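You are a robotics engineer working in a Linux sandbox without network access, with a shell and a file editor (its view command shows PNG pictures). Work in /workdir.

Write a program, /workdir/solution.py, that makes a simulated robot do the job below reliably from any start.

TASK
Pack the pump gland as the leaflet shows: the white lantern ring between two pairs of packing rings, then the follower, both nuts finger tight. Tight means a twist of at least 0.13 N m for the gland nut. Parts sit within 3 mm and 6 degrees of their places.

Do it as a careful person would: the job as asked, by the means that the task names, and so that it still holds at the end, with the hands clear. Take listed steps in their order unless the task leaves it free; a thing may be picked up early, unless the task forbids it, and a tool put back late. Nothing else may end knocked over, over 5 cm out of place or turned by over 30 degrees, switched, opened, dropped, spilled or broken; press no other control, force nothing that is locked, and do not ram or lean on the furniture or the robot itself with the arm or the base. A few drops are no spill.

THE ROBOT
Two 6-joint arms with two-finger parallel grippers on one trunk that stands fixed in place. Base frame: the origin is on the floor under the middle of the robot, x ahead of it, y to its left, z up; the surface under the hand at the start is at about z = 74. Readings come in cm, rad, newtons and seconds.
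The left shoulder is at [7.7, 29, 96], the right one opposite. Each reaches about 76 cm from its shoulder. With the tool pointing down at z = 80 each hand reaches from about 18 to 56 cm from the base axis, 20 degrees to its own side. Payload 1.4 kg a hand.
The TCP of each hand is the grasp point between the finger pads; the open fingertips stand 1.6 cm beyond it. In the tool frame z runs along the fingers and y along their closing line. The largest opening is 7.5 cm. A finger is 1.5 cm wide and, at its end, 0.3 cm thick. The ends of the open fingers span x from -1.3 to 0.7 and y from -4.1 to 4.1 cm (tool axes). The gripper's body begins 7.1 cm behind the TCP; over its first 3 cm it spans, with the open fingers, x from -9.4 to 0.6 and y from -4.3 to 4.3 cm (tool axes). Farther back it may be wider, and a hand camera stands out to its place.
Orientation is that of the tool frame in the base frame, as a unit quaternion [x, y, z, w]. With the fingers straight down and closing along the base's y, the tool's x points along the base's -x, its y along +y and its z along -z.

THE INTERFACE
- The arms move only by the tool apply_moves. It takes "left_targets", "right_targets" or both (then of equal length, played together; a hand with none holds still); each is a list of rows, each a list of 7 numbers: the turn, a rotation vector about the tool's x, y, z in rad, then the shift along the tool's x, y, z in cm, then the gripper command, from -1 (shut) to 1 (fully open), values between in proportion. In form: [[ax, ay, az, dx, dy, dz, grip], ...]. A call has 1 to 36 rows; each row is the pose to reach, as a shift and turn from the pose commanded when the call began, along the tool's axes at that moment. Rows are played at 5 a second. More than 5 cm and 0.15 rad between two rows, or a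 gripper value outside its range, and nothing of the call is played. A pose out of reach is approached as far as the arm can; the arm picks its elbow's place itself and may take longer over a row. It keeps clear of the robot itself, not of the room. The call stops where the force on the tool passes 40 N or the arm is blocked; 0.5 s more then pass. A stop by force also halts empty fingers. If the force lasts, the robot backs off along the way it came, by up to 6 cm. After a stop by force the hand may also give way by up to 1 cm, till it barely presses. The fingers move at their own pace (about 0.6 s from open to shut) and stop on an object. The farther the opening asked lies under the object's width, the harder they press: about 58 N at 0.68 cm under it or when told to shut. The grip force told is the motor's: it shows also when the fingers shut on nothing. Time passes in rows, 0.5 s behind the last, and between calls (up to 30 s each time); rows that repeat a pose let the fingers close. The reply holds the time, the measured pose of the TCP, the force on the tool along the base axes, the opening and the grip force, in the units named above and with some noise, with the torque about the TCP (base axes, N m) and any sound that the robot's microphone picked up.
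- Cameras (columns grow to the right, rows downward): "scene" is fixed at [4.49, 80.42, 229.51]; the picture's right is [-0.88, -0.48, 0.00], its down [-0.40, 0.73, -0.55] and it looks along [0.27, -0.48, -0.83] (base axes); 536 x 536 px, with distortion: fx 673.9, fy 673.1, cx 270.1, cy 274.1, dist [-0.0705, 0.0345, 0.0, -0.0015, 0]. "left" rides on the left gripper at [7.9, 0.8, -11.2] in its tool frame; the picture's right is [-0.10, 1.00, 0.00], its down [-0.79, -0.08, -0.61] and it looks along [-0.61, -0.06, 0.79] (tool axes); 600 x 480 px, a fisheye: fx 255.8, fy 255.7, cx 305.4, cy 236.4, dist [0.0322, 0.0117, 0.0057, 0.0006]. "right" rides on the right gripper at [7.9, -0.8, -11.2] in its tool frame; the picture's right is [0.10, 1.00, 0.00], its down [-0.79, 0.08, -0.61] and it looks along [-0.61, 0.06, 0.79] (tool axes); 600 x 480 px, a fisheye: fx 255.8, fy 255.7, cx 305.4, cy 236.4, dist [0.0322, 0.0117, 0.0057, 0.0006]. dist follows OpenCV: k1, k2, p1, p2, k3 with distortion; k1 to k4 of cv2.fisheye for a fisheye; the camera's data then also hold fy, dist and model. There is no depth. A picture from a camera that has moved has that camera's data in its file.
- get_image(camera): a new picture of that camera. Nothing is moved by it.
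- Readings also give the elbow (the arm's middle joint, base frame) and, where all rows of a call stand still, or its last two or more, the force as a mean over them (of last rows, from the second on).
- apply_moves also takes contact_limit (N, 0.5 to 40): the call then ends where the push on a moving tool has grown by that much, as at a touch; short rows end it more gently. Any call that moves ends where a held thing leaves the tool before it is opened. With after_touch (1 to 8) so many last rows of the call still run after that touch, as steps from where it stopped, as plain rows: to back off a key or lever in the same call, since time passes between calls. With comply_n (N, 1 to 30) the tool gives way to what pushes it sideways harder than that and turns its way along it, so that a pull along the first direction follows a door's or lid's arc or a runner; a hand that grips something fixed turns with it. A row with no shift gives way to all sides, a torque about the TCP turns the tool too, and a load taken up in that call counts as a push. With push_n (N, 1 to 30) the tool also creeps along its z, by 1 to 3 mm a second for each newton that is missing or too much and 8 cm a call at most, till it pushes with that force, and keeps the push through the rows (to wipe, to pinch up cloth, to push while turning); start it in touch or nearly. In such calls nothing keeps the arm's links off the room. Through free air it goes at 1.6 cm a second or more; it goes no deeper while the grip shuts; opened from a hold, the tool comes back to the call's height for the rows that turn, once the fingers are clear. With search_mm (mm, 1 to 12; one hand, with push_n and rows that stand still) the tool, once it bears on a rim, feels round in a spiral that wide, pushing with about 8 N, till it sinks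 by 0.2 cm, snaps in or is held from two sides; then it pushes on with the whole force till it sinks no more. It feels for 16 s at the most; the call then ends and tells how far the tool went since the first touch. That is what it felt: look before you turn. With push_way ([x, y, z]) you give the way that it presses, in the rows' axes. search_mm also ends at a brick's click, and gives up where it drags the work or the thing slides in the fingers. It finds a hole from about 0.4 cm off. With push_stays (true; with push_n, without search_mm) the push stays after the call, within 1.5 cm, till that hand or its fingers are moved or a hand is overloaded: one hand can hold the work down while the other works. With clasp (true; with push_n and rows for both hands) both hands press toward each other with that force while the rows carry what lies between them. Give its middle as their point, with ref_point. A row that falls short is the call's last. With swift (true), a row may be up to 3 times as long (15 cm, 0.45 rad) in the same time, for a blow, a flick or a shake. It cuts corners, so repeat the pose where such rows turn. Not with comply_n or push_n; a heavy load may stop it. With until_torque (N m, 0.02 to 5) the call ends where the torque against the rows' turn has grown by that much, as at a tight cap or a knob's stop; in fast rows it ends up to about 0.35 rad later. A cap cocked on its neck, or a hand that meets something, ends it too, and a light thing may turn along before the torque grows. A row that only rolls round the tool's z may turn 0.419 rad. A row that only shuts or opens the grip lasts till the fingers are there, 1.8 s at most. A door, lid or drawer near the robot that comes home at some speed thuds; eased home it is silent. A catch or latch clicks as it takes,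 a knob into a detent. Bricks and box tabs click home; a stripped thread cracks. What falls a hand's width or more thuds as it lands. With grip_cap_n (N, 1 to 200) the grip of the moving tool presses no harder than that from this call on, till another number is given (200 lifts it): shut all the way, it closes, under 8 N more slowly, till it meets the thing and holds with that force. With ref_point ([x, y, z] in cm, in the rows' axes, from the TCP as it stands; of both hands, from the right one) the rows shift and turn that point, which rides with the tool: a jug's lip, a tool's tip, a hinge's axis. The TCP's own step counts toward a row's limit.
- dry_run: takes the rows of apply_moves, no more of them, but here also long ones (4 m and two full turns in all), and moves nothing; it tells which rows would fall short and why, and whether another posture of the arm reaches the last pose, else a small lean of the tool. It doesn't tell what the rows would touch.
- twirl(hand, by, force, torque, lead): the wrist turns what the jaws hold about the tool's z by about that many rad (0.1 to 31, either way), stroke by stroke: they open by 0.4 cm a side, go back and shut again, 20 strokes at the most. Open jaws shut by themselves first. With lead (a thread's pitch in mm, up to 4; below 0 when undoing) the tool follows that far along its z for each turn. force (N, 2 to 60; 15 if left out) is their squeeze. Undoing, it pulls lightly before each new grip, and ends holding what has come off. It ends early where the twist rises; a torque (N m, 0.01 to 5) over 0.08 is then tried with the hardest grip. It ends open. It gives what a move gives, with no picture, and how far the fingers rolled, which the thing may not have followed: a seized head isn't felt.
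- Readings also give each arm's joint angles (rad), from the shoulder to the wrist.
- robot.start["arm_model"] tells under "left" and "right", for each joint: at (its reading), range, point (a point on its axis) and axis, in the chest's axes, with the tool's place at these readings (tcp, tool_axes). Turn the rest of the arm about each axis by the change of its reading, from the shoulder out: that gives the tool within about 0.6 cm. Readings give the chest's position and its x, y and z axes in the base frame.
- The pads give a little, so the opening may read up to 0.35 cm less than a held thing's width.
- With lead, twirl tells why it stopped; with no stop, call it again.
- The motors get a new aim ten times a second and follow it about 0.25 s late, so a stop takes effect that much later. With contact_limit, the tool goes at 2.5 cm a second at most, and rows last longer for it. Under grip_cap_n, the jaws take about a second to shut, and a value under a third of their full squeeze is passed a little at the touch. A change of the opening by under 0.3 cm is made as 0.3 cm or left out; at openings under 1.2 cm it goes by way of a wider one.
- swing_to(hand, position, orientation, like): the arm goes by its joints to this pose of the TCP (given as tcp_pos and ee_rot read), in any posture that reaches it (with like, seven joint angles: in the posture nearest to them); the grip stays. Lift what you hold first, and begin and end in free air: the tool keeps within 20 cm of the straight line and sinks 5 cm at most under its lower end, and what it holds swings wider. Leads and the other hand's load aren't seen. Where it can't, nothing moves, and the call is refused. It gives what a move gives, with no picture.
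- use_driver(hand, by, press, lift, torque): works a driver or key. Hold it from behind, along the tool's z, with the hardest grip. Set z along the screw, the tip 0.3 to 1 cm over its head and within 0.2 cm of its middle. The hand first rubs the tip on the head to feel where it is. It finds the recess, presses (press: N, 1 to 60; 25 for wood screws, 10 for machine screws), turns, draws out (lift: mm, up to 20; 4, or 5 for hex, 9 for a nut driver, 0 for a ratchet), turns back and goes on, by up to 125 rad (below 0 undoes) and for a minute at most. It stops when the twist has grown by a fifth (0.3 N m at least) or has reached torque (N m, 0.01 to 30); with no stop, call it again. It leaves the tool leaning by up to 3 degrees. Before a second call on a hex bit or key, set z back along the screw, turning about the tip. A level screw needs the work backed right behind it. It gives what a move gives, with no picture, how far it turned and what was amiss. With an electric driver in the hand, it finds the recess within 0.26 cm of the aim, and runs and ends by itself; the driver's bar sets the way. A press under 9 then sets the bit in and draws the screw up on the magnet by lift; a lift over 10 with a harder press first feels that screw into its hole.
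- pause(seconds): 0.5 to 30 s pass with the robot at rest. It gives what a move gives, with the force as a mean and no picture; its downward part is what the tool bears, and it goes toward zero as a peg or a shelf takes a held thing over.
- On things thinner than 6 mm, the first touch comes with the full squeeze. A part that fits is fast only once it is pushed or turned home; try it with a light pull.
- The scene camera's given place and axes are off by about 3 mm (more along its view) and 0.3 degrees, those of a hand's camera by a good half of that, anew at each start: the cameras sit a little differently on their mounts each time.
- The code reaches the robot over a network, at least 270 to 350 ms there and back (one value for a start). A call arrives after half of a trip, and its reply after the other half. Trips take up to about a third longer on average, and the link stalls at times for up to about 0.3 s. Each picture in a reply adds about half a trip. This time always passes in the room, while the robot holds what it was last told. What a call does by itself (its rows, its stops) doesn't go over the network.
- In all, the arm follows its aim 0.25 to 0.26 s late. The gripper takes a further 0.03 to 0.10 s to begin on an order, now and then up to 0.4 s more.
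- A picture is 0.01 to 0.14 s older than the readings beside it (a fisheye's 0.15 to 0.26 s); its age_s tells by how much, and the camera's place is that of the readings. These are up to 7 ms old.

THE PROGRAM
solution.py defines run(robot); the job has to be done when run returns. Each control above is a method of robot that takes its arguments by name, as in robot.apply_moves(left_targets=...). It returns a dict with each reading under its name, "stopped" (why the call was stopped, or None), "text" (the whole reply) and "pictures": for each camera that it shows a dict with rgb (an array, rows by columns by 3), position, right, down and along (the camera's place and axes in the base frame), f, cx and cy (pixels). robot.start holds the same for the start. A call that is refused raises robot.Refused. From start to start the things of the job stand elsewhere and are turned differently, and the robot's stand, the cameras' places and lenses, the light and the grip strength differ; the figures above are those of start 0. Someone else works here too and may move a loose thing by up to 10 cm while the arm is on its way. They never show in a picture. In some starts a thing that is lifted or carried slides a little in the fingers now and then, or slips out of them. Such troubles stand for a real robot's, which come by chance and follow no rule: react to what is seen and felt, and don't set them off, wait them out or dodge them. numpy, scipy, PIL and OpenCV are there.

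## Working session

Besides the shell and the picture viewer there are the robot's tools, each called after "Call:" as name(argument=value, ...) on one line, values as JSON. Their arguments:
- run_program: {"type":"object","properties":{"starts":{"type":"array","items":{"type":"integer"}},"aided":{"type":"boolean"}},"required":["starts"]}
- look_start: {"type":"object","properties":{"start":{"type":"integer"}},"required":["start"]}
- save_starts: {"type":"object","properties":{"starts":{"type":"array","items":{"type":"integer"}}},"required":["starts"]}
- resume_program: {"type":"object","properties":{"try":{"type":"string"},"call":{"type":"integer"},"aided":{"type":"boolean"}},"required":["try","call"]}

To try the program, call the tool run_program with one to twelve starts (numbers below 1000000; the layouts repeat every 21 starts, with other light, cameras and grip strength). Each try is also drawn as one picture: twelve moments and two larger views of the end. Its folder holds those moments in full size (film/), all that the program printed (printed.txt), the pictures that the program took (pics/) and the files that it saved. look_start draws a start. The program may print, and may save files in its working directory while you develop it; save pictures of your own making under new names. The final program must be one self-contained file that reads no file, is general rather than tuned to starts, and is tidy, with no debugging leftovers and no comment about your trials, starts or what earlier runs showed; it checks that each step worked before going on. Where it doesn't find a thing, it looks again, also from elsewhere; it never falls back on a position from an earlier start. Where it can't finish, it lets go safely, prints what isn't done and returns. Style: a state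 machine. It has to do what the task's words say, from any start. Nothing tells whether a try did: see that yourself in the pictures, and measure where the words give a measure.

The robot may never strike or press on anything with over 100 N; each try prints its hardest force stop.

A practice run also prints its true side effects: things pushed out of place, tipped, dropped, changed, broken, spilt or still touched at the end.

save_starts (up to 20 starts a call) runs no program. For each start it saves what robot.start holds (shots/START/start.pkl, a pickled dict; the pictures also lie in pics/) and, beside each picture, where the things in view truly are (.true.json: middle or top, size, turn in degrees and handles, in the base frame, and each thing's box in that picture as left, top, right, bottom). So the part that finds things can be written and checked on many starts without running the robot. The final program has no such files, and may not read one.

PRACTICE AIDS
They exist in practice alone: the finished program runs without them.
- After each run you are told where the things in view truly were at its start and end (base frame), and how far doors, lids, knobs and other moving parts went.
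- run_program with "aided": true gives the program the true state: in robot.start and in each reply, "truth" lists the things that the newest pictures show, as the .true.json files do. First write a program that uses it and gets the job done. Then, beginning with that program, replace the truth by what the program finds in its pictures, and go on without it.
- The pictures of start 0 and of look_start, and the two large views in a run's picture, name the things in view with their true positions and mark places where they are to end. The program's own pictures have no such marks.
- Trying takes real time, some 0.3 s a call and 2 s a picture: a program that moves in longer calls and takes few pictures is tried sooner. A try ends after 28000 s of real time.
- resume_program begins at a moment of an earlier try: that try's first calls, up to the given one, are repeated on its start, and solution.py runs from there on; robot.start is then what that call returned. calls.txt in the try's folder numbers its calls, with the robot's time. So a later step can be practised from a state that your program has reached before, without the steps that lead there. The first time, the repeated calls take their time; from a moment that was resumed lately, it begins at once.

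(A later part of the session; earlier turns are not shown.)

```bash
cd /workdir && cat src/a_geom.py src/b_models.py src/c_kin.py src/d_hand.py
```

```text
from collections import namedtuple
from contextlib import suppress
from dataclasses import dataclass
from functools import cache, partial
from itertools import product

import cv2
import numpy as np
from scipy.spatial.transform import Rotation

# ------------------------------------------------------------------ geometry

UP = np.array([0.0, 0.0, 1.0])


def frame(shift=(0, 0, 0), turn=(0, 0, 0)):
    """A pose from a shift and a rotation vector."""
    pose = np.eye(4)
    pose[:3, :3] = Rotation.from_rotvec(np.array(turn, float)).as_matrix()
    pose[:3, 3] = shift
    return pose


def inverse(pose):
    return np.linalg.inv(pose)


def carry(pose, points):
    return np.asarray(points, float) @ pose[:3, :3].T + pose[:3, 3]


def turn_of(pose):
    return Rotation.from_matrix(pose[:3, :3]).as_rotvec()


def yaw_of(pose):
    return np.arctan2(pose[1, 0], pose[0, 0])


def wrap(angle, period=2 * np.pi):
    return (angle + period / 2) % period - period / 2


def unit(vectors):
    return vectors / (np.linalg.norm(vectors, axis=-1, keepdims=True) + 1e-12)


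def shifted(pose, by):
    return frame(by) @ pose


def level_way(heading):
    return np.array([np.cos(heading), np.sin(heading), 0.0])


class View:
    """One picture with its lens and the camera's pose as the robot reads it."""

    def __init__(self, picture):
        self.rgb = np.asarray(picture["rgb"], np.float32)
        axes = np.array([picture["right"], picture["down"], picture["along"]], float).T
        self.pose = frame(picture["position"], Rotation.from_matrix(axes).as_rotvec())
        self.focal = np.array([picture["f"], picture.get("fy", picture["f"])])
        self.centre = np.array([picture["cx"], picture["cy"]])
        self.dist = np.asarray(picture.get("dist", np.zeros(5)), float)
        self.fisheye = picture.get("model") == "fisheye"
        self.eye, self.anchored = self.pose, False
        self.unlit = np.zeros(self.rgb.shape[:2], np.uint8)
        if self.fisheye:
            black = (cv2.blur(self.rgb.max(2), (5, 5)) < 8).astype(np.uint8)
            rows, columns = np.indices(black.shape)
            black[np.hypot(columns - self.centre[0], rows - self.centre[1]) < 1.1 * self.focal[0]] = 0
            self.unlit = cv2.dilate(black, np.ones((13, 13), np.uint8))
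        self.blocked = self.unlit.copy()

    def project(self, points):
        """Pixels of points given in the camera's frame."""
        k, xy, z = self.dist, points[..., :2], points[..., 2:]
        if self.fisheye:
            r = np.linalg.norm(xy, axis=-1, keepdims=True) + 1e-9
            angle = np.minimum(np.arctan2(r, z), 1.6)
            a2 = angle ** 2
            flat = xy / r * angle * (1 + a2 * (k[0] + a2 * (k[1] + a2 * (k[2] + a2 * k[3]))))
        else:
            xy = np.clip(xy / np.maximum(z, 1e-3), -2, 2)
            r2 = (xy ** 2).sum(-1, keepdims=True)
            skew = k[[3, 2]]
            flat = xy * (1 + r2 * (k[0] + r2 * (k[1] + r2 * k[4])) + 2 * (xy @ skew)[..., None]) + r2 * skew
        return flat * self.focal + self.centre

    def sees(self, pixels):
        height, width = self.blocked.shape
        x, y = np.rint(pixels[..., 0]).astype(int), np.rint(pixels[..., 1]).astype(int)
        inside = (x > 2) & (y > 2) & (x < width - 3) & (y < height - 3)
        return inside & (self.blocked[y.clip(0, height - 1), x.clip(0, width - 1)] == 0)

    def sample(self, pixels):
        pixels = pixels.astype(np.float32)
        return cv2.remap(self.rgb, pixels[..., 0], pixels[..., 1], cv2.INTER_CUBIC,
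                         borderMode=cv2.BORDER_REPLICATE)

    def cover(self, mask, points):
        """Marks the outline of some points (camera frame) in a mask."""
        outline = cv2.convexHull(np.rint(self.project(points)).astype(np.int32))
        cv2.fillConvexPoly(mask, outline, 1)
        cv2.polylines(mask, [outline], True, 1, 3)


# ------------------------------------------------------- the things of the job
# Each shape has its origin in the middle of its foot; lengths are in cm.

TABLE = 74.0
STUD_Y, STUD_TOP, SHAFT_TOP, FLANGE_TOP = 4.8, 11.24, 11.71, 8.31
STACK_TOP, FOLLOWER_NECK = 7.8, 1.63

PUMP = [
    Prism([(x, y, 0) for x in (-6.9, 6.9) for y in (-8.43, 8.43)], 0, 0.95, NOT_GREEN, foot=False, step=0.8),
    Prism([(0, 0, 5.78)], 0.95, 2.31, BLUE, rounding=0.1, step=0.5),
    Prism([(0, 0, 3.2)], 2.31, 7.2),
    Prism([(-5, 0, 0.8), (-3, 0, 0.8)], 2.31, 5.8),
    Prism([(0, 0, 3.51), (0, 4.77, 1.33), (0, -4.77, 1.33)], 7.2, FLANGE_TOP, BLUE, BLUE,
          [(0, 0, 2.27)], BLUE, rounding=0.08, foot=False),
    Prism([(0, 0, 1.255)], 6.3, SHAFT_TOP, ANY, rounding=0.2, foot=False, step=0.2),
    Prism([(0, STUD_Y, 0.48)], FLANGE_TOP, STUD_TOP, ANY, rounding=0.12, step=0.2),
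    Prism([(0, -STUD_Y, 0.48)], FLANGE_TOP, STUD_TOP, ANY, rounding=0.12, step=0.2),
]
PACKING = [Prism([(0, 0, 2.183)], 0.03, 0.97, DARK, None, [(0, 0, 1.26)], DARK, True, rounding=0.23, step=0.2)]
LANTERN = [Prism([(0, 0, 2.177)], 0.04, 1.36, ANY, None, [(0, 0, 1.27)], LIGHT, rounding=0.05, step=0.2)]


def follower(foot, step):
    return [Prism([(0, 0, 2.172)], foot, foot + FOLLOWER_NECK, WARM, rounding=0.15, step=step),
            Prism([(0, 0, 2.555), (0, STUD_Y, 1.195), (0, -STUD_Y, 1.195)], foot + FOLLOWER_NECK, foot + 2.54, WARM, WARM,
                  [(0, 0, 1.277), (0, STUD_Y, 0.557), (0, -STUD_Y, 0.557)], WARM, rounding=0.01, step=step)]


FOLLOWER, PUMP_WITH_FOLLOWER = follower(0, 0.25), PUMP + follower(STACK_TOP, 0.4)
HEXAGON = [(0.908 * np.cos(a), 0.908 * np.sin(a), 0.05) for a in np.arange(6) * np.pi / 3]
NUT, NUT_OVER_FOLLOWER = ([Prism(HEXAGON, 0.06, 0.94, mix, ANY, [(0, 0, 0.44)], WARM, step=0.1)] for mix in (WARM, ANY))

# The shaft's sides at the mouth of the bore, seen along x. A ring that hangs there hides them.
FREE_SHAFT = [Wire([([(-0.1, 1.255 * side, 8.0), (-0.1, 1.255 * side, 8.9)], (0, side, 0)) for side in (-1, 1)], ANY, 0.06)]


# Colour tests, on the logarithms of red, green and blue over the bench's own.
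def is_bench(r, g, b):
    return (np.abs(r - g) < 0.15) & (np.abs(b - g) < 0.2)


def is_blue(r, g, b):
    return (b - r > 0.45) & (b - g > 0.35)


def is_black(r, g, b):
    return (r - g > 0.13) & (g < -0.3) & (r - b < 0.5)


def is_white(r, g, b):
    return (r > 0.35) & (r - g > 0.15) & (r - b < 0.55)


def is_warm(r, g, b):
    return r - b > 0.6


@dataclass(eq=False)
class Kind:
    """A kind of part, and how it is found and held."""
    name: str
    shape: list
    colour: object
    height: float
    radius: float          # of its round middle
    trial_yaws: range      # degrees; where the search for its turn begins
    grips: dict            # the hand's headings in the part's frame (degrees), each with a cost
    grip_height: float     # of the fingers' lowest corner over its foot
    width: float           # as the gripper reads it
    openings: tuple        # of the fingers on the way to it: with room to spare, and in a tight spot
    weight: float = 0.0    # N, where it matters to the arm


def grips_around(period, first, costs):
    return {middle + aside: cost for middle in range(first, 360, period)
            for off, cost in costs.items() for aside in (-off, off)}


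ANY_GRIP = grips_around(15, 0, {0: 0})
PACKING_RING = Kind("packing ring", PACKING, is_black, 1.0, 2.2, range(1), ANY_GRIP, 0.2, 4.3, (6.2, 5.3))
LANTERN_RING = Kind("lantern ring", LANTERN, is_white, 1.4, 2.2, range(1), ANY_GRIP, 0.3, 4.35, (6.2, 5.3))
GLAND_FOLLOWER = Kind("follower", FOLLOWER, is_warm, 2.5, 2.8, range(0, 180, 30),
                      grips_around(180, 90, {0: 0, 15: 0, 28: 1.5, 39: 3}), 1.0, 5.2, (7.5, 7.0), 3.7)
GLAND_NUT = Kind("nut", NUT, is_warm, 1.0, 0.9, range(0, 60, 20),
                 grips_around(60, 0, {0: 0, 18: 2}), 0.25, 1.62, (3.5, 2.6))


def turn_in_grip(kind, grip):
    """How far a part turns as the fingers shut on it: the follower, till its straight sides lie flat."""
    off = wrap(grip - np.pi / 2, np.pi)
    return off - np.clip(off, -0.29, 0.29) if kind is GLAND_FOLLOWER else 0.0


@dataclass(eq=False)
class Part:
    kind: Kind
    pose: np.ndarray

    def distance(self, other):
        return np.linalg.norm(self.pose[:2, 3] - other.pose[:2, 3])

    def overlaps(self, other):
        return self.distance(other) < 0.7 * (self.kind.radius + other.kind.radius)


# A finger's cross-sections: z, least x, thickness. Its edge toward the camera is straight.
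FULL_OPENING = 7.5
FINGER_X = 0.75
CORNER = np.array([FINGER_X, 0, 1.6])      # the lowest point between the fingers of a leaning hand
FINGER = [(1.6, -0.4, 0.15), (-1.0, -2.85, 0.6), (-3.4, -5.85, 1.7), (-4.6, -9.4, 2.0), (-6.5, -9.4, 2.4)]


def fingertips(opening):
    """The fingertips' outline as the hand's own camera sees it, in the tool's frame."""
    lines = []
    for side in (-1, 1):
        inner = side * opening / 2
        tip, end = (FINGER_X, inner, 1.6), (FINGER_X, inner + side * 0.15, 1.6)
        lines += [([end, (FINGER_X, inner + side * 0.45, 0.0)], (0, side, 0)),
                  ([tip, end], (0, 0, 1)),
                  ([tip, (-0.4, inner, 1.6), (-1.35, inner, 0.6)], (0, -side, 0))]
    return [Wire(lines, DARK, 0.06)]


def hand_blocks(opening):
    """The corners of convex blocks that make up the fingers and the gripper's body."""
    blocks = [[(x, y, z) for x in (FINGER_X, -9.4) for y in (-4.6, 0, 4.6) for z in (-6.3, -10)]]
    for side in (-1, 1):
        for pair in zip(FINGER, FINGER[1:]):
            blocks.append([(x, side * (opening / 2 + y), z) for z, back, thick in pair
                           for x in (FINGER_X, back) for y in (0, thick)])
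    return [np.array(block) for block in blocks]


@cache
def hand_points(opening):
    """Points spread over the fingers, the gripper's body, the wrist and the camera."""
    points = []
    for z in np.arange(1.6, -6.6, -0.5):
        back, thick = (np.interp(-z, [-row[0] for row in FINGER], [row[i] for row in FINGER]) for i in (1, 2))
        points += [(x, side * (opening / 2 + y), z) for x in np.linspace(FINGER_X, back, 5)
                   for side in (-1, 1) for y in (0, thick)]
    half = 4.6 + (FULL_OPENING - opening) / 2
    points += [(x, y, z) for x in np.linspace(FINGER_X, -9.4, 7) for y in np.linspace(-half, half, 9) for z in (-6.5, -10)]
    points += [(x, y, z) for x in (2, 4, 6, 8, 9.5) for y in (-2.3, 0, 2.3) for z in (-9.8, -13)]
    points += [(-4.5 + 4 * np.cos(a), 4 * np.sin(a), z) for a in np.arange(0, 6.2, 0.52) for z in range(-12, -29, -2)]
    return np.array(points)


# ---------------------------------------------------------------- kinematics

JOINTS = [0, 1, 3, 4, 5, 6]
SHOULDER, ELBOW, LEAST_BEND = 1, 2, 0.42


def hand_pose(point, heading, lean):
    """The tool with its fingers down and leaning toward the heading, closing level across it."""
    return frame(point, heading * UP) @ frame(turn=(0, np.pi - lean, 0))


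class Chain:
    """Forward and inverse kinematics of one arm."""

    def __init__(self, model, chest):
        self.home = np.array(model["at"])[JOINTS]
        self.low, self.high = np.array(model["range"])[JOINTS].T
        self.points = carry(chest, model["point"])[JOINTS]
        self.axes = unit(np.array(model["axis"])[JOINTS] @ chest[:3, :3].T)
        self.cross = [np.cross(np.eye(3), axis) for axis in self.axes]
        self.tool = chest @ frame(model["tcp"], Rotation.from_matrix(np.array(model["tool_axes"]).T).as_rotvec())

    def forward(self, angles):
        """The tool's pose and its Jacobian."""
        turn, shift, axes, points = np.eye(3), np.zeros(3), [], []
        for angle, axis, point, cross in zip(angles - self.home, self.axes, self.points, self.cross):
            axes.append(turn @ axis)
            points.append(turn @ point + shift)
            turn = turn @ (np.eye(3) + np.sin(angle) * cross + (1 - np.cos(angle)) * cross @ cross)
            shift = points[-1] - turn @ point
        pose = np.eye(4)
        pose[:3, :3], pose[:3, 3] = turn, shift
        pose = pose @ self.tool
        return pose, np.c_[np.cross(axes, pose[:3, 3] - np.array(points)), axes].T

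    def solve(self, target, seed=None, bend=LEAST_BEND):
        """Joint angles for a pose or the nearest to it, and how far (about cm) they miss it."""
        angles = np.array(self.home if seed is None else seed)
        weights, low = np.array([1, 1, 1, 20, 20, 20]), np.where(np.arange(6) == ELBOW, bend, self.low)
        for _ in range(40):
            pose, jacobian = self.forward(angles)
            error = weights * np.r_[target[:3, 3] - pose[:3, 3], turn_of(target @ inverse(pose))]
            jacobian, free = jacobian * weights[:, None], np.ones(6, bool)
            for _ in range(2):
                slopes = jacobian * free
                step = slopes.T @ np.linalg.solve(slopes @ slopes.T + 0.3 * np.eye(6), error)
                free &= np.where(step > 0, angles < self.high, angles > low)
            if np.abs(step).max() < 2e-5:
                break
            angles = np.clip(angles + step / max(1, np.abs(step).max() / 0.4), low, self.high)
        return angles, np.linalg.norm(error)

    def between(self, start, end, shift, turn):
        """Evenly spaced joint angles up to the end, so close that the tool never steps farther than this."""
        count = 1
        while True:
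            path = np.linspace(start, end, count + 1)
            poses = [self.forward(angles)[0] for angles in path]
            steps = [inverse(a) @ b for a, b in zip(poses, poses[1:])]
            longest = max(max(np.linalg.norm(step[:3, 3]) / shift, np.linalg.norm(turn_of(step)) / turn) for step in steps)
            if longest < 1:
                return list(path[1:])
            count = int(count * longest) + 1


# -------------------------------------------------------------------- a hand

FRICTION = np.array([9, 27, 20, 17, 17, 15]) * 1e-3     # how far each joint trails its command
BACKLASH = np.array([4, 0, 0, 0, 2.5, 2.5]) * 1e-3      # play between motor and link, either way
DEAD_BAND = np.array([0.7, 2, 3, 1.3, 1.3, 2]) * 1e-3       # steps too small to try
SAG = np.array([1.6, 1.6, 1.6, 10, 10, 10]) * 1e-4      # how far each joint yields for each N cm of load
STIR = 0.012


class Trouble(Exception):
    """A step that went wrong."""


class Hand:
    """One arm: its readings, its command, and how the true arm differs from both."""

    def __init__(self, robot, name):
        self.robot, self.name = robot, name
        start = robot.start
        chest = frame(start["chest position"], Rotation.from_matrix(np.array(start["chest axes"]).T).as_rotvec())
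        self.chain = Chain(start["arm_model"][name], chest)
        self.shoulder = self.chain.points[0]
        self.mount = inverse(self.chain.tool) @ View(start["pictures"][name]).pose
        self.offset, self.slack, self.offsets_seen = np.zeros(6), np.zeros(6), []
        self.lag, self.load = np.array([-FRICTION, FRICTION]), 0.0
        self.motors = self.chain.home
        self.note(start)
        self.aim, self.command = self.chain.tool, self.motors
        self.wanted = self.asked = FULL_OPENING

    @property
    def angles(self):
        return self.motors + self.offset + self.slack

    @property
    def pose(self):
        return self.chain.forward(self.angles)[0]

    @property
    def heading(self):
        return wrap(yaw_of(self.pose) - np.pi)

    def note(self, reply):
        self.opening, self.twist = reply[self.name + "_gripper_width"], reply[self.name + "_wrist_torque"][2]
        motors = np.array(reply[self.name + "_joint angles"])[JOINTS]
        self.slack = np.clip(self.slack - (motors - self.motors), -BACKLASH, BACKLASH)
        self.motors = motors

    def solve(self, pose, seed=None):
        angles, miss = self.chain.solve(pose, self.angles if seed is None else seed)
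        if miss > 0.3:
            raise Trouble(f"the {self.name} hand can't reach {np.round(pose[:3, 3])}")
        return angles

    def sag(self, angles):
        return SAG * self.load * self.chain.forward(angles)[1][2]

    def commands(self, path):
        """Joint commands that lead along a path in spite of friction, backlash and load."""
        at, command, way, rows = self.angles, self.motors, np.zeros(6), []
        for goal in path:
            moving = np.abs(goal - at) > DEAD_BAND
            way = np.where(moving, np.sign(goal - at), way)
            ahead = goal - self.offset + way * BACKLASH + np.where(way > 0, self.lag[1], self.lag[0])
            at, command = np.where(moving, goal, at), np.where(moving, ahead, command)
            rows.append(np.clip(command + self.sag(goal), self.chain.low, self.chain.high))
        return rows, way

    def play(self, commands, **options):
        """Sets the fingers, then sends joint commands as rows of tool poses; gives the reason of a stop."""
        poses, last = [self.aim] * (self.wanted != self.asked), self.command
        for command in commands:
            poses += [self.chain.forward(angles)[0] for angles in self.chain.between(last, command, 4.7, 0.14)]
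            last = command
        self.asked, grip = self.wanted, 2 * self.wanted / FULL_OPENING - 1
        for first in range(0, len(poses), 36):
            chunk = poses[first:first + 36]
            steps = [inverse(self.aim) @ pose for pose in chunk]
            rows = [[*map(float, turn_of(step)), *map(float, step[:3, 3]), float(grip)] for step in steps]
            reply = self.robot.apply_moves(**{self.name + "_targets": rows}, **options)
            self.note(reply)
            self.aim, self.command = chunk[-1], last
            if reply["stopped"]:
                self.aim, self.command, self.asked = self.chain.forward(self.motors)[0], self.motors, None
                return reply["stopped"]
            if "out of reach" in reply["text"]:
                return self.rest()
        return None

    def rest(self):
        """Commands the arm to where it is: after a row that fell short, its command isn't known."""
        self.aim, self.command = self.chain.forward(self.motors)[0], self.motors
        reply = self.robot.swing_to(hand=self.name, position=self.aim[:3, 3].tolist(),
                                    orientation=Rotation.from_matrix(self.aim[:3, :3]).as_quat().tolist(),
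                                    like=np.insert(self.motors, 2, 0).tolist())
        self.note(reply)
        if reply["stopped"]:
            self.aim, self.command = self.chain.forward(self.motors)[0], self.motors
        return reply["stopped"]

    def follow(self, waypoints, pace=1.0, free=True, **options):
        """Goes through joint waypoints; in free air it also learns how far the joints trail."""
        path, last = [], self.angles
        for goal in waypoints:
            if path and np.abs(goal - last).max() < 1e-4:
                continue
            path += self.chain.between(last, goal, 4.2 * pace, 0.125 * pace)
            before, last = path[-2] if len(path) > 1 else last, goal
        path[-1:] = [before + (last - before) * share for share in (0.6, 0.9, 1.0, 1.0)]
        commands, way = self.commands(path)
        began = self.motors
        stopped = self.play(commands, **options)
        if stopped:
            raise Trouble(f"the {self.name} arm was stopped: {stopped}")
        if free and self.command is commands[-1]:
            self.learn_lag(way, self.motors - began)

    def learn_lag(self, way, moved):
        """A joint that has moved shows its lag; one that sticks shows that its lag is larger still."""
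        trail = self.command - self.sag(self.angles) - self.motors
        for joint in np.flatnonzero(way):
            side = int(way[joint] > 0)
            excess = np.clip(trail[joint] - self.lag[side, joint], -0.015, 0.015)
            if way[joint] * moved[joint] > 0.001:
                self.lag[side, joint] += 0.7 * excess
            elif way[joint] * excess > 0:
                self.lag[side, joint] += excess
        self.lag = np.clip(self.lag, -2 * FRICTION, 2 * FRICTION)

    def move(self, *poses, **options):
        waypoints = []
        for pose in poses:
            waypoints.append(self.solve(pose, waypoints[-1] if waypoints else None))
        self.follow(waypoints, **options)

    def slopes(self, point):
        """The Jacobian of a point that rides with the tool."""
        tool, jacobian = self.chain.forward(self.angles)
        jacobian[:3] += np.cross(jacobian[3:].T, point - tool[:3, 3]).T
        return jacobian

    def dip(self, point, depth):
        """Lowers a point with the shoulder alone, which strays least, and then stirs it with the wrist."""
        shoulder, _, nod, sway = np.eye(6)[SHOULDER:SHOULDER + 4]
        low = self.angles - shoulder * depth / self.slopes(point)[2, SHOULDER]
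        self.follow([low + STIR * way for way in (0, nod, -nod, sway - nod, nod - sway, 0)], pace=0.1, free=False)

    def dip_end(self, point, height):
        """Where a dip brings the point at that height."""
        way = self.slopes(point)[:3, SHOULDER]
        return point + way * (height - point[2]) / way[2]

    def nudge(self, point, *steps, **options):
        """Small steps (shift, turn) of a point that rides with the tool. The elbow, which sticks, is left out."""
        weights = np.array([30, 30, 10, 15, 15, 60])
        system = np.r_[self.slopes(point) * weights[:, None], np.diag([30, 15, 1e5, 5, 5, 5])]
        goals = [np.r_[weights * np.r_[step, np.zeros(6 - len(step))], np.zeros(6)] for step in steps]
        self.follow([self.angles + np.linalg.lstsq(system, goal, rcond=None)[0] for goal in goals], pace=0.12, **options)

    def home_in(self, point, shift, turn=(0, 0, 0)):
        """Nudges in free air until the motors' readings show that the shift is made."""
        riding, goal = carry(inverse(self.pose), point), frame(turn=turn) @ self.pose
        for _ in range(3):
            at = carry(self.pose, riding)
            self.nudge(at, np.r_[point + shift - at, turn_of(goal @ inverse(self.pose))])
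            miss = point + shift - carry(self.pose, riding)
            if np.linalg.norm(miss[:2]) < 0.06 and abs(miss[2]) < 0.2:
                return

    def open_to(self, opening, **options):
        self.wanted = opening
        stopped = self.play([self.command], **options)
        if stopped:
            raise Trouble(f"the {self.name} fingers were stopped: {stopped}")

    def picture(self):
        """A new picture from this hand, with the fingers blocked out."""
        view = View(self.robot.get_image(camera=self.name)["pictures"][self.name])
        self.block_fingers(view)
        view.eye = self.pose @ self.mount
        return view

    def block_fingers(self, view):
        for block in hand_blocks(self.opening):
            edges = (block[:, None, None] + np.linspace(0, 1, 5)[:, None] * (block[None, :, None] - block[:, None, None]))
            view.cover(view.blocked, carry(inverse(self.mount), edges.reshape(-1, 3)))

    def calibrate(self, view):
        """Finds how the camera sits on the hand from the fingertips in its picture."""
        tips, guess = fingertips(self.opening), inverse(self.mount)
        tool, share = fit_shape(view, tips, guess, [0.2, 0.2, 0.2, 0.003, 0.003, 0.003],
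                                start=search_shape(view, tips, guess, 8))
        if share > 0.5:
            self.mount = inverse(tool)

    def doubt_about(self, pose, joint_doubt):
        """The covariance, in its own frame, of a fixed thing's pose as this hand knows it."""
        jacobian = self.slopes(pose[:3, 3])
        spread = np.r_[pose[:3, :3].T @ jacobian[:3], pose[:3, :3].T @ jacobian[3:]] * joint_doubt
        return spread @ spread.T + np.diag(np.square([0.08] * 3 + [0.001] * 3))

    def believe(self, pose, angles=None):
        """Takes the pose as the tool's true one, now or when the arm was thought to have these angles."""
        angles = self.angles if angles is None else angles
        self.offset = self.offset + self.chain.solve(pose, angles, 0)[0] - angles
        self.offsets_seen.insert(0, (angles, self.offset))

    def expect(self, angles):
        """Takes up the joint offsets that were seen in the posture most like this one."""
        if self.offsets_seen:
            self.offset = min(self.offsets_seen, key=lambda seen: np.linalg.norm(seen[0] - angles))[1]
```

```bash
cd /workdir && cat src/b_fit.py src/e_see.py src/f_plan.py
```

```text
# ------------------------------------------------- shapes and outline fitting

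# Colour mixes that are higher inside an outline than outside it.
BLUE = (-0.5, -0.5, 1.0)
NOT_GREEN = (0.8, -1.0, 0.2)
WARM = (1.0, -0.5, -0.5)
DARK = (-0.2, -0.2, -0.2)
LIGHT = (0.2, 0.2, 0.2)
ANY = (0.0, 0.0, 0.0)

Fit = namedtuple("Fit", "pose share count")


class Prism:
    """The hull of some discs (x, y, radius) between two heights, with rounded rims.

    outline, crease and hole are the colour mixes of its silhouette, of its near upper rim and
    of its holes; None leaves that edge out of the fit. Of a see_through hole only the gap shows.
    """

    def __init__(self, discs, bottom, top, outline=None, crease=None, holes=(), hole=None,
                 see_through=False, rounding=0.0, foot=True, step=0.3):
        self.discs = np.array(discs, float)
        self.bottom, self.top, self.rounding, self.foot = bottom, top, rounding, foot
        self.outline, self.crease, self.holes, self.hole = outline, crease, holes, hole
        self.see_through, self.step = see_through, step
        angles = np.linspace(0, 2 * np.pi, 721) + 1e-4
        self.directions = np.c_[np.cos(angles), np.sin(angles)]
        self.support = self.farthest(self.directions)
        self.rim, self.normals = self.spread(self.support)
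        self.corners = np.array([(x, y, z) for x, y in self.support[:-1:20] for z in (bottom, top)])
        self.walls = self.directions[:-1:20]
        self.offsets = (self.support[:-1:20] * self.walls).sum(1) - 0.3 * rounding

    def farthest(self, directions):
        best = self.discs[np.argmax(directions @ self.discs[:, :2].T + self.discs[:, 2], 1)]
        return best[:, :2] + best[:, 2:] * directions

    def spread(self, loop):
        """Evenly spaced points of a closed loop, with their outward normals."""
        along = np.r_[0, np.cumsum(np.linalg.norm(np.diff(loop, axis=0), axis=1))]
        count = max(12, int(along[-1] / self.step))
        marks = (np.arange(count) + 0.5) * along[-1] / count
        points = np.c_[np.interp(marks, along, loop[:, 0]), np.interp(marks, along, loop[:, 1])]
        piece = np.searchsorted(along, marks)
        way = unit(loop[piece] - loop[piece - 1])
        return points, np.c_[way[:, 1], -way[:, 0]]

    def grazing(self, rim, normals, eye):
        """Where sight lines graze the wall, and whether the wall faces the eye there."""
        facing = ((eye[:2] - rim) * normals).sum(1)
        front = facing > 0
        height = np.where(front, self.bottom + self.rounding, self.top - self.rounding)
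        out = unit(np.c_[normals * np.maximum(eye[2] - height, 0.1)[:, None], -facing])
        return np.c_[rim - self.rounding * normals, height] + self.rounding * out, out, front

    def edges(self, eye):
        """(points, tangents, outward directions, colour mix) of each edge seen from the eye."""
        def level(points, normals, out, keep, mix):
            tangents = np.c_[-normals[:, 1], normals[:, 0], np.zeros(len(normals))]
            return points[keep], tangents[keep], out[keep], mix

        def near_rim(rim, normals, front, mix):
            points = np.c_[rim - 0.3 * self.rounding * normals, np.full(len(rim), self.top - 0.3 * self.rounding)]
            return level(points, normals, np.c_[normals, -np.ones(len(rim))], front, mix)

        found = []
        points, out, front = self.grazing(self.rim, self.normals, eye)
        if self.outline:
            found.append(level(points, self.normals, out, ~front | self.foot, self.outline))
            heights = np.arange(self.bottom + self.rounding + 0.1, self.top - self.rounding, self.step)
            facing = ((eye[:2] - self.support) * self.directions).sum(1) > 0
            for i in np.flatnonzero(facing[1:] != facing[:-1]):
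                ones = np.ones((len(heights), 1))
                found.append((np.c_[ones * self.support[i], heights], ones * UP,
                              ones * np.r_[self.directions[i], 0], self.outline))
        if self.crease:
            found.append(near_rim(self.rim, self.normals, front, self.crease))
        for x, y, radius in self.holes if self.hole else ():
            rim, normals = self.spread((x, y) + radius * self.directions)
            points, out, front = self.grazing(rim, -normals, eye)
            if not self.see_through:
                found.append(near_rim(rim, -normals, front, self.hole))
                found.append(level(points, -normals, out, ~front, self.hole))
                continue
            for height, keep in ((self.top - 0.5 * self.rounding, front), (self.bottom + 0.5 * self.rounding, ~front)):
                share = (height - points[:, 2:]) / (eye[2] - points[:, 2:])
                mouth = points[:, :2] + share * (eye[:2] - points[:, :2])
                keep = keep & (np.linalg.norm(mouth - (x, y), axis=1) < radius)
                found.append(level(points, -normals, out, keep, self.hole))
        return found

    def hides(self, points, eye, margin):
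        """Whether the sight lines from the points to the eye pass through the prism."""
        planes = np.r_[np.c_[self.walls, np.zeros(len(self.walls))], [UP, -UP]]
        room = np.r_[self.offsets, self.top, -self.bottom] + margin - points @ planes.T
        rate = (eye - points) @ planes.T
        share = room / np.where(np.abs(rate) < 1e-9, 1e-9, rate)
        enter = np.where(rate < 0, share, 0).max(1)
        leave = np.where(rate >= 0, share, 1).min(1)
        return np.maximum(enter, 0.02) < leave

    def gap(self, points):
        """About how near the points come to the prism or to the space under it."""
        aside = (points[:, :2] @ self.walls.T - self.offsets).max(1)
        return np.maximum(aside, points[:, 2] - self.top).min()


def visible_edges(view, shape, pose, screens=()):
    """The edge points of a shape at a pose (camera frame) that nothing hides."""
    eye = inverse(pose)[:3, 3]
    parts = [(p, t, o, np.tile(mix, (len(p), 1)), np.full(len(p), i))
             for i, prism in enumerate(shape) for p, t, o, mix in prism.edges(eye)]
    points, tangents, outs, mixes, owner = (np.concatenate(column) for column in zip(*parts))
    pixels = view.project(carry(pose, points))
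    keep = view.sees(pixels)
    for i, prism in enumerate(shape):
        keep &= (owner == i) | ~prism.hides(points, eye, 0.03)
    for other, other_pose in screens:
        relative = inverse(other_pose) @ pose
        for prism in other:
            keep &= ~prism.hides(carry(relative, points), carry(relative, eye), 0.15)
    along = unit(view.project(carry(pose, points + 0.02 * tangents)) - pixels)
    across = np.c_[along[:, 1], -along[:, 0]]
    outward = view.project(carry(pose, points + 0.02 * outs)) - pixels
    across *= np.sign((across * outward).sum(1))[:, None]
    return points[keep], pixels[keep], across[keep], mixes[keep]


def edge_strength(view, pixels, across, mixes, reach):
    """How strongly the picture steps at each half pixel across the edge points."""
    offsets = np.arange(-reach - 1, reach + 1.1, 0.5)
    line = pixels[:, None] + offsets[:, None] * across[:, None]
    aside = 0.8 * across[:, None, ::-1] * (1, -1)
    colours = (view.sample(line - aside) + view.sample(line) + view.sample(line + aside)) / 3
    steps = colours[:, :-4] - colours[:, 4:]
    strength = np.where(mixes.any(1)[:, None], (steps * mixes[:, None]).sum(2), 0.3 * np.linalg.norm(steps, axis=2))
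    return offsets[2:-2], np.maximum(strength, 0) * view.sees(line[:, 2:-2])


def match_edges(view, pixels, across, mixes, reach):
    """The picture's edge near each point: its offset in pixels and a weight."""
    offsets, strength = edge_strength(view, pixels, across, mixes, reach)
    middle = strength[:, 1:-1]
    peaks = (middle >= strength[:, :-2]) & (middle > strength[:, 2:])
    merit = peaks * np.sqrt(middle) * np.exp(-0.5 * (offsets[1:-1] / (0.8 * reach)) ** 2)
    rows, best = np.arange(len(pixels)), merit.argmax(1) + 1
    before, at, after = (strength[rows, best + i] for i in (-1, 0, 1))
    fine = np.clip(0.5 * (before - after) / np.minimum(before - 2 * at + after, -1e-6), -1, 1)
    return offsets[best] + 0.5 * fine, (merit.max(1) > 0) * np.clip((at - 2.5) / 8, 0, 1)


def edge_slopes(view, pose, points, across):
    """Pixels across each edge for a small shift and turn of the shape in its own frame."""
    base = view.project(carry(pose, points))
    slope = np.stack([((view.project(carry(pose, points + 1e-3 * axis)) - base) * across).sum(1)
                      for axis in np.eye(3)], 1) / 1e-3
    return np.c_[slope, np.cross(points, slope)]


def fit_shape(view, shape, guess, doubt, reaches=(6, 4, 3, 2, 2), screens=(), start=None):
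    """Fits a shape's edges to the picture; poses are in the camera's frame.

    doubt holds the guess's standard errors (shifts in cm, then turns in rad, in the shape's
    frame), or their covariance.
    Gives the pose and the share of the visible edge points that the picture bears out.
    """
    pose = guess if start is None else start
    prior = np.linalg.inv(doubt if np.ndim(doubt) == 2 else np.diag(np.square(doubt)))
    for reach in reaches:
        points, pixels, across, mixes = visible_edges(view, shape, pose, screens)
        if len(points) < 8:
            return guess, 0.0
        offsets, weights = match_edges(view, pixels, across, mixes, reach)
        slopes = edge_slopes(view, pose, points, across)
        drift = inverse(guess) @ pose
        drift = np.r_[drift[:3, 3], turn_of(drift)]
        step = np.zeros(6)
        for scale in (0.6 * reach, 0.4 * reach, 0.25 * reach, 0.2 * reach):
            trust = weights / (1 + ((offsets - slopes @ step) / scale) ** 2) / max(1.0, 0.4 * reach) ** 2
            step = np.linalg.solve(slopes.T @ (trust[:, None] * slopes) + prior,
                                   slopes.T @ (trust * offsets) - prior @ drift)
        pose = pose @ frame(step[:3], step[3:])
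    return pose, float(np.mean((weights > 0.2) & (np.abs(offsets - slopes @ step) < 0.9)))


def search_shape(view, shape, guess, span, screens=()):
    """The guess, moved across the picture by up to span pixels to where the edges fit best."""
    _, pixels, across, mixes = visible_edges(view, shape, guess, screens)
    if len(pixels) < 8:
        return guess
    offsets, strength = edge_strength(view, pixels, across, mixes, int(1.5 * span) + 1)
    strength = cv2.blur(np.sqrt(np.minimum(strength, 30)), (5, 1))
    moves = np.mgrid[-span:span + 1, -span:span + 1].reshape(2, -1).T
    moves = moves[np.linalg.norm(moves, axis=1) <= span]
    columns = np.rint(2 * (moves @ across.T - offsets[0])).astype(int)
    move = moves[strength[np.arange(len(pixels)), columns].mean(1).argmax()]
    middle = guess[:3, 3]
    slopes = (view.project(middle + 1e-3 * np.eye(3)) - view.project(middle)).T / 1e-3
    shift = np.linalg.pinv(slopes) @ move
    return frame(turn=np.cross(middle, shift) / (middle @ middle)) @ guess


class Wire:
    """Fixed edges, each a polyline with the direction that points out of the body."""

    def __init__(self, lines, mix, step):
        self.found = []
        for corners, out in lines:
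            corners = np.array(corners, float)
            for a, b in zip(corners, corners[1:]):
                count = max(2, int(np.linalg.norm(b - a) / step))
                share = (np.arange(count)[:, None] + 0.5) / count
                self.found.append((a + share * (b - a), np.tile(unit(b - a), (count, 1)),
                                   np.tile(out, (count, 1)), mix))

    def edges(self, eye):
        return self.found

    def hides(self, points, eye, margin):
        return np.zeros(len(points), bool)


# ------------------------------------------------------------ finding things

CELL = 0.2
BENCH = np.stack(np.meshgrid(np.arange(15, 80, CELL), np.arange(-60, 50, CELL), TABLE), -1)[:, :, 0]


class Overhead:
    """A picture laid flat on a level above the bench; colours are logarithms over the bench's own."""

    def __init__(self, view, height, screens=()):
        points = BENCH + height * UP
        pixels = np.float32(view.project(carry(inverse(view.eye), points)))
        covered = np.zeros_like(view.blocked)
        for shape, pose in screens:
            for prism in shape:
                view.cover(covered, carry(inverse(view.eye) @ pose, prism.corners))
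        steep = unit(view.eye[:3, 3] - points)[..., 2] > 0.3
        self.seen = steep & view.sees(pixels) & (cv2.remap(covered, pixels, None, cv2.INTER_NEAREST) == 0)
        colours = np.log(np.maximum(cv2.blur(view.sample(pixels), (3, 3)), 0) + 4)
        if self.seen.any():
            colours -= np.median(colours[self.seen], axis=0)
        self.colours = colours.transpose(2, 0, 1)

    def where(self, test):
        return test(*self.colours) & self.seen

    def patches(self, test, radius, most=9, shyness=0.7):
        """The middles of round patches of a colour, best first; shyness counts against crowded ones."""
        reach = int((radius + 2.5) / CELL)
        away = np.hypot(*np.mgrid[-reach:reach + 1, -reach:reach + 1]) * CELL
        inside, around = away <= radius, (away > radius + 1.5) & (away <= radius + 2.5)
        filled = cv2.filter2D(np.float32(self.where(test)), -1, inside / inside.sum())
        crowded = cv2.filter2D(np.float32(self.seen & ~is_bench(*self.colours)), -1, around / around.sum())
        score = filled - shyness * crowded
        found = []
        while score.max() > 0.2 and len(found) < most:
            found.append(BENCH[np.unravel_index(score.argmax(), score.shape)])
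            score[np.linalg.norm(BENCH - found[-1], axis=-1) < 1.5 * radius + 0.5] = 0
        return found


def fit_thing(view, shape, guess, doubt, span=0, screens=()):
    """fit_shape in the base frame, after a search of so many pixels; also counts the edge points."""
    to_camera = inverse(view.eye)
    guess, screens = to_camera @ guess, [(other, to_camera @ pose) for other, pose in screens]
    start = search_shape(view, shape, guess, span, screens) if span else None
    reaches = [reach for reach in (16, 12, 8, 6) if reach < span] + [4, 3, 2, 2]
    pose, share = fit_shape(view, shape, guess, doubt, reaches, screens, start)
    return Fit(view.eye @ pose, share, len(visible_edges(view, shape, pose, screens)[0]))


def find_pump(view, hand):
    """The pump's likeliest pose on the bench and its pose as seen, or None."""
    free = np.diag(np.square([5, 5, 0, 0, 0, 0.5]))
    guesses = [frame(middle, yaw * UP) for middle in Overhead(view, 3.5).patches(is_blue, 5, 2, 0)
               for yaw in np.radians([-60, -30, 0, 30, 60, 90])]
    fits = [fit_thing(view, PUMP, guess, hand.doubt_about(guess, 0.03) + free, 20) for guess in guesses]
    fits = [fit for fit in fits if fit.share > 0.68 and fit.count > 150]
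    if not fits:
        return None
    seen = max(fits, key=lambda fit: fit.share).pose
    level = frame((*seen[:2, 3], TABLE), yaw_of(seen) * UP)
    drift = inverse(level) @ seen
    step = free @ np.linalg.solve(hand.doubt_about(level, 0.03) + free, np.r_[drift[:3, 3], turn_of(drift)])
    return level @ frame(step[:3], step[3:]), seen


def find_parts(view, screens):
    """The loose parts that a picture shows lying on the bench."""
    found = []
    doubt, span = ([1, 1, 0.2, 0.01, 0.01, 0.3], 6) if view.anchored else ([1.5, 1.5, 1.5, 0.04, 0.04, 0.3], 9)
    for kind in (GLAND_FOLLOWER, LANTERN_RING, PACKING_RING, GLAND_NUT):
        others = screens + [(part.kind.shape, part.pose) for part in found]
        for middle in Overhead(view, 0.8 * kind.height, others).patches(kind.colour, kind.radius):
            fits = [fit_thing(view, kind.shape, frame(middle, yaw * UP), doubt, span, others)
                    for yaw in np.radians(kind.trial_yaws)]
            fit = max(fits, key=lambda fit: fit.share)
            part = Part(kind, fit.pose)
            if fit.share > 0.62 and fit.count > 60 and not any(part.overlaps(other) for other in found):
                found.append(part)
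    return found


def find_leaflet(view, screens):
    """The corners of the outline that the leaflet's front throws on the bench."""
    white = cv2.morphologyEx(np.uint8(Overhead(view, 0, screens).where(is_white)), cv2.MORPH_OPEN, np.ones((5, 5)))
    _, labels, sizes, _ = cv2.connectedComponentsWithStats(white)
    cells = BENCH[(labels > 0) & (sizes[labels, cv2.CC_STAT_AREA] * CELL ** 2 > 60)][:, :2]
    return cv2.convexHull(np.float32(cells))[:, 0] if len(cells) else np.zeros((0, 2))


# ------------------------------------------------------------------ planning

TRAVEL_HEIGHT = 15.5                       # of the fingers over the bench, clear of the pump
LEANS = np.radians([20, 28, 35, 42, 49])
STROKE = np.radians(120)                   # one turn of the wrist at a nut
RELAY_COST = 8                             # of setting a part down to take it anew
LEAFLET_SLOPE = 0.33                       # how far the leaflet leans back for each cm of height

Plan = namedtuple("Plan", "cost hand part heading lean opening seat_heading")


def grip_pose(kind, foot, heading, lean):
    """The tool's pose that holds a part whose foot is at that point."""
    tool = hand_pose((0, 0, 0), heading, lean)
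    return shifted(tool, foot + kind.grip_height * UP - 0.2 * level_way(heading) - carry(tool, CORNER))


def raised(pose):
    """The tool's pose, lifted to the travel height if it is lower."""
    return shifted(pose, max(0, TABLE + TRAVEL_HEIGHT - carry(pose, CORNER)[2]) * UP)


def bearing(hand, point):
    return np.arctan2(*(point - hand.shoulder)[1::-1])


def awkwardness(hand, point, heading, lean):
    return (wrap(heading - bearing(hand, point)) / 1.2) ** 2 + ((lean - 0.58) / 0.28) ** 2


def strain(hand, *poses):
    """The cost of a stretched or cramped arm in the worst of some poses; infinite out of reach."""
    chain, angles, worst = hand.chain, None, 0
    for pose in poses:
        angles, miss = chain.solve(pose, angles)
        bend = angles[ELBOW]
        if miss > 0.05 or not 0.5 < bend < 2.6 or np.minimum(angles - chain.low, chain.high - angles).min() < 0.08:
            return np.inf
        worst = max(worst, 16 * max(0, 1.2 - bend, bend - 2.25) ** 2)
    return worst


class Bench:
    """What is known to stand on the bench, and the ways to pick things up among it."""

    def __init__(self):
        self.pump, self.parts, self.leaflet = None, [], np.zeros((0, 2))
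        self.fitted, self.failed = [], []

    def take_stock(self, view):
        """Enters the parts that a picture shows, and gives them."""
        screens = [(PUMP, self.pump)] + self.fitted
        self.leaflet = np.r_[self.leaflet, find_leaflet(view, screens)]
        found = find_parts(view, screens)
        self.parts = found + [part for part in self.parts if not any(part.overlaps(new) for new in found)]
        return found

    def all_of(self, kind):
        return [part for part in self.parts if part.kind is kind]

    def forget(self, part):
        self.parts = [other for other in self.parts if other is not part]

    def gap(self, points, but=None):
        """How near some points come to anything on the bench but one part."""
        things = [(PUMP, self.pump)] + [(part.kind.shape, part.pose) for part in self.parts if part is not but]
        gaps = []
        for shape, pose in things:
            local = carry(inverse(pose), points)
            if np.linalg.norm(local[:, :2], axis=1).min() < 15:
                gaps += [prism.gap(local) for prism in shape]
        if len(self.leaflet):
            card = Prism(np.c_[self.leaflet, np.zeros(len(self.leaflet))], TABLE, TABLE + 27)
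            gaps.append(card.gap(points - (points[:, 2:] - TABLE) * (LEAFLET_SLOPE, 0, 0)))
        return min(gaps, default=np.inf)

    def pick_cost(self, hand, part, heading, lean):
        """The cost of taking a part this way, and the fingers' opening for it."""
        tool = grip_pose(part.kind, part.pose[:3, 3], heading, lean)
        cost = strain(hand, tool, shifted(tool, 3 * UP))
        if cost == np.inf:
            return cost, None
        cost += min(2, 0.4 * strain(hand, raised(tool)))
        gaps = [self.gap(carry(tool, hand_points(opening)), part) for opening in part.kind.openings]
        return min((cost + tight + 6 * max(0, 1.2 - gap) ** 2 if gap > 0.1 else np.inf, opening)
                   for tight, (gap, opening) in enumerate(zip(gaps, part.kind.openings)))

    def seat_cost(self, hand, kind, seat, grip, lean):
        """The cost of the best way to hold a part over its seat, and the hand's heading: None for a relay."""
        foot = seat[:3, 3]
        if kind is GLAND_FOLLOWER and lean == LEANS[-1]:
            return RELAY_COST, None
        if kind is GLAND_FOLLOWER:
            ways = [[yaw_of(seat) + grip - turn_in_grip(kind, grip) + half] for half in (0, np.pi)]
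        elif kind is GLAND_NUT:
            ways = [bearing(hand, foot) + np.array([0.5, -0.5]) * STROKE - aside for aside in (0, 0.1, 0.2)]
        else:
            ways = [[bearing(hand, foot) + aside] for aside in (0, -0.3, 0.3)]
        cost, heading = min(
            (np.mean([awkwardness(hand, foot, heading, lean) for heading in way])
             + strain(hand, *[grip_pose(kind, foot + rise * UP, heading, lean) for heading in way for rise in (0, 1)]), way[0])
            for way in ways)
        return (cost, heading) if cost < RELAY_COST else (RELAY_COST, None)

    def letdowns(self, hand, part, heading, lean):
        """A cost for each failed try that was much like this one."""
        return sum((1 + (plan.lean == lean) + (abs(wrap(plan.heading - heading)) < 0.3))
                   for plan in self.failed if plan.hand is hand and plan.part.distance(part) < 2)

    def free_spots(self):
        """Places on the bench, those first that both hands reach best."""
        handy = self.pump[:3, 3] - (16, 0, 0)
        return sorted(BENCH[::10, 75:175:10].reshape(-1, 3), key=lambda spot: np.linalg.norm((spot - handy) * (2, 1, 0)))

    def plan(self, hands, parts, seat):
        """The cheapest way to bring one of the parts to its seat, or None. The first hand is preferred."""
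        options = []
        for hand, part, lean in product(hands, parts, LEANS):
            foot = part.pose[:3, 3]
            far = np.linalg.norm(foot - hand.shoulder) / 8 + 0.3 * (hand is not hands[0])
            for grip, cost in part.kind.grips.items():
                heading = wrap(yaw_of(part.pose) + np.radians(grip))
                if abs(wrap(heading - bearing(hand, foot))) < 1.9:
                    cost += far + awkwardness(hand, foot, heading, lean) + self.letdowns(hand, part, heading, lean)
                    options.append((cost, hand, part, grip, heading, lean))
        best, seat_costs = None, {}
        for cost, hand, part, grip, heading, lean in sorted(options, key=lambda option: option[0]):
            limit = best.cost if best else np.inf
            if cost >= limit:
                break
            key = hand, lean, grip if part.kind is GLAND_FOLLOWER else None
            if key not in seat_costs:
                seat_costs[key] = self.seat_cost(hand, part.kind, seat, np.radians(grip), lean)
            seat_cost, seat_heading = seat_costs[key]
            if cost + seat_cost < limit:
                pick_cost, opening = self.pick_cost(hand, part, heading, lean)
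                if cost + seat_cost + pick_cost < limit:
                    best = Plan(cost + seat_cost + pick_cost, hand, part, heading, lean, opening, seat_heading)
        return best
```

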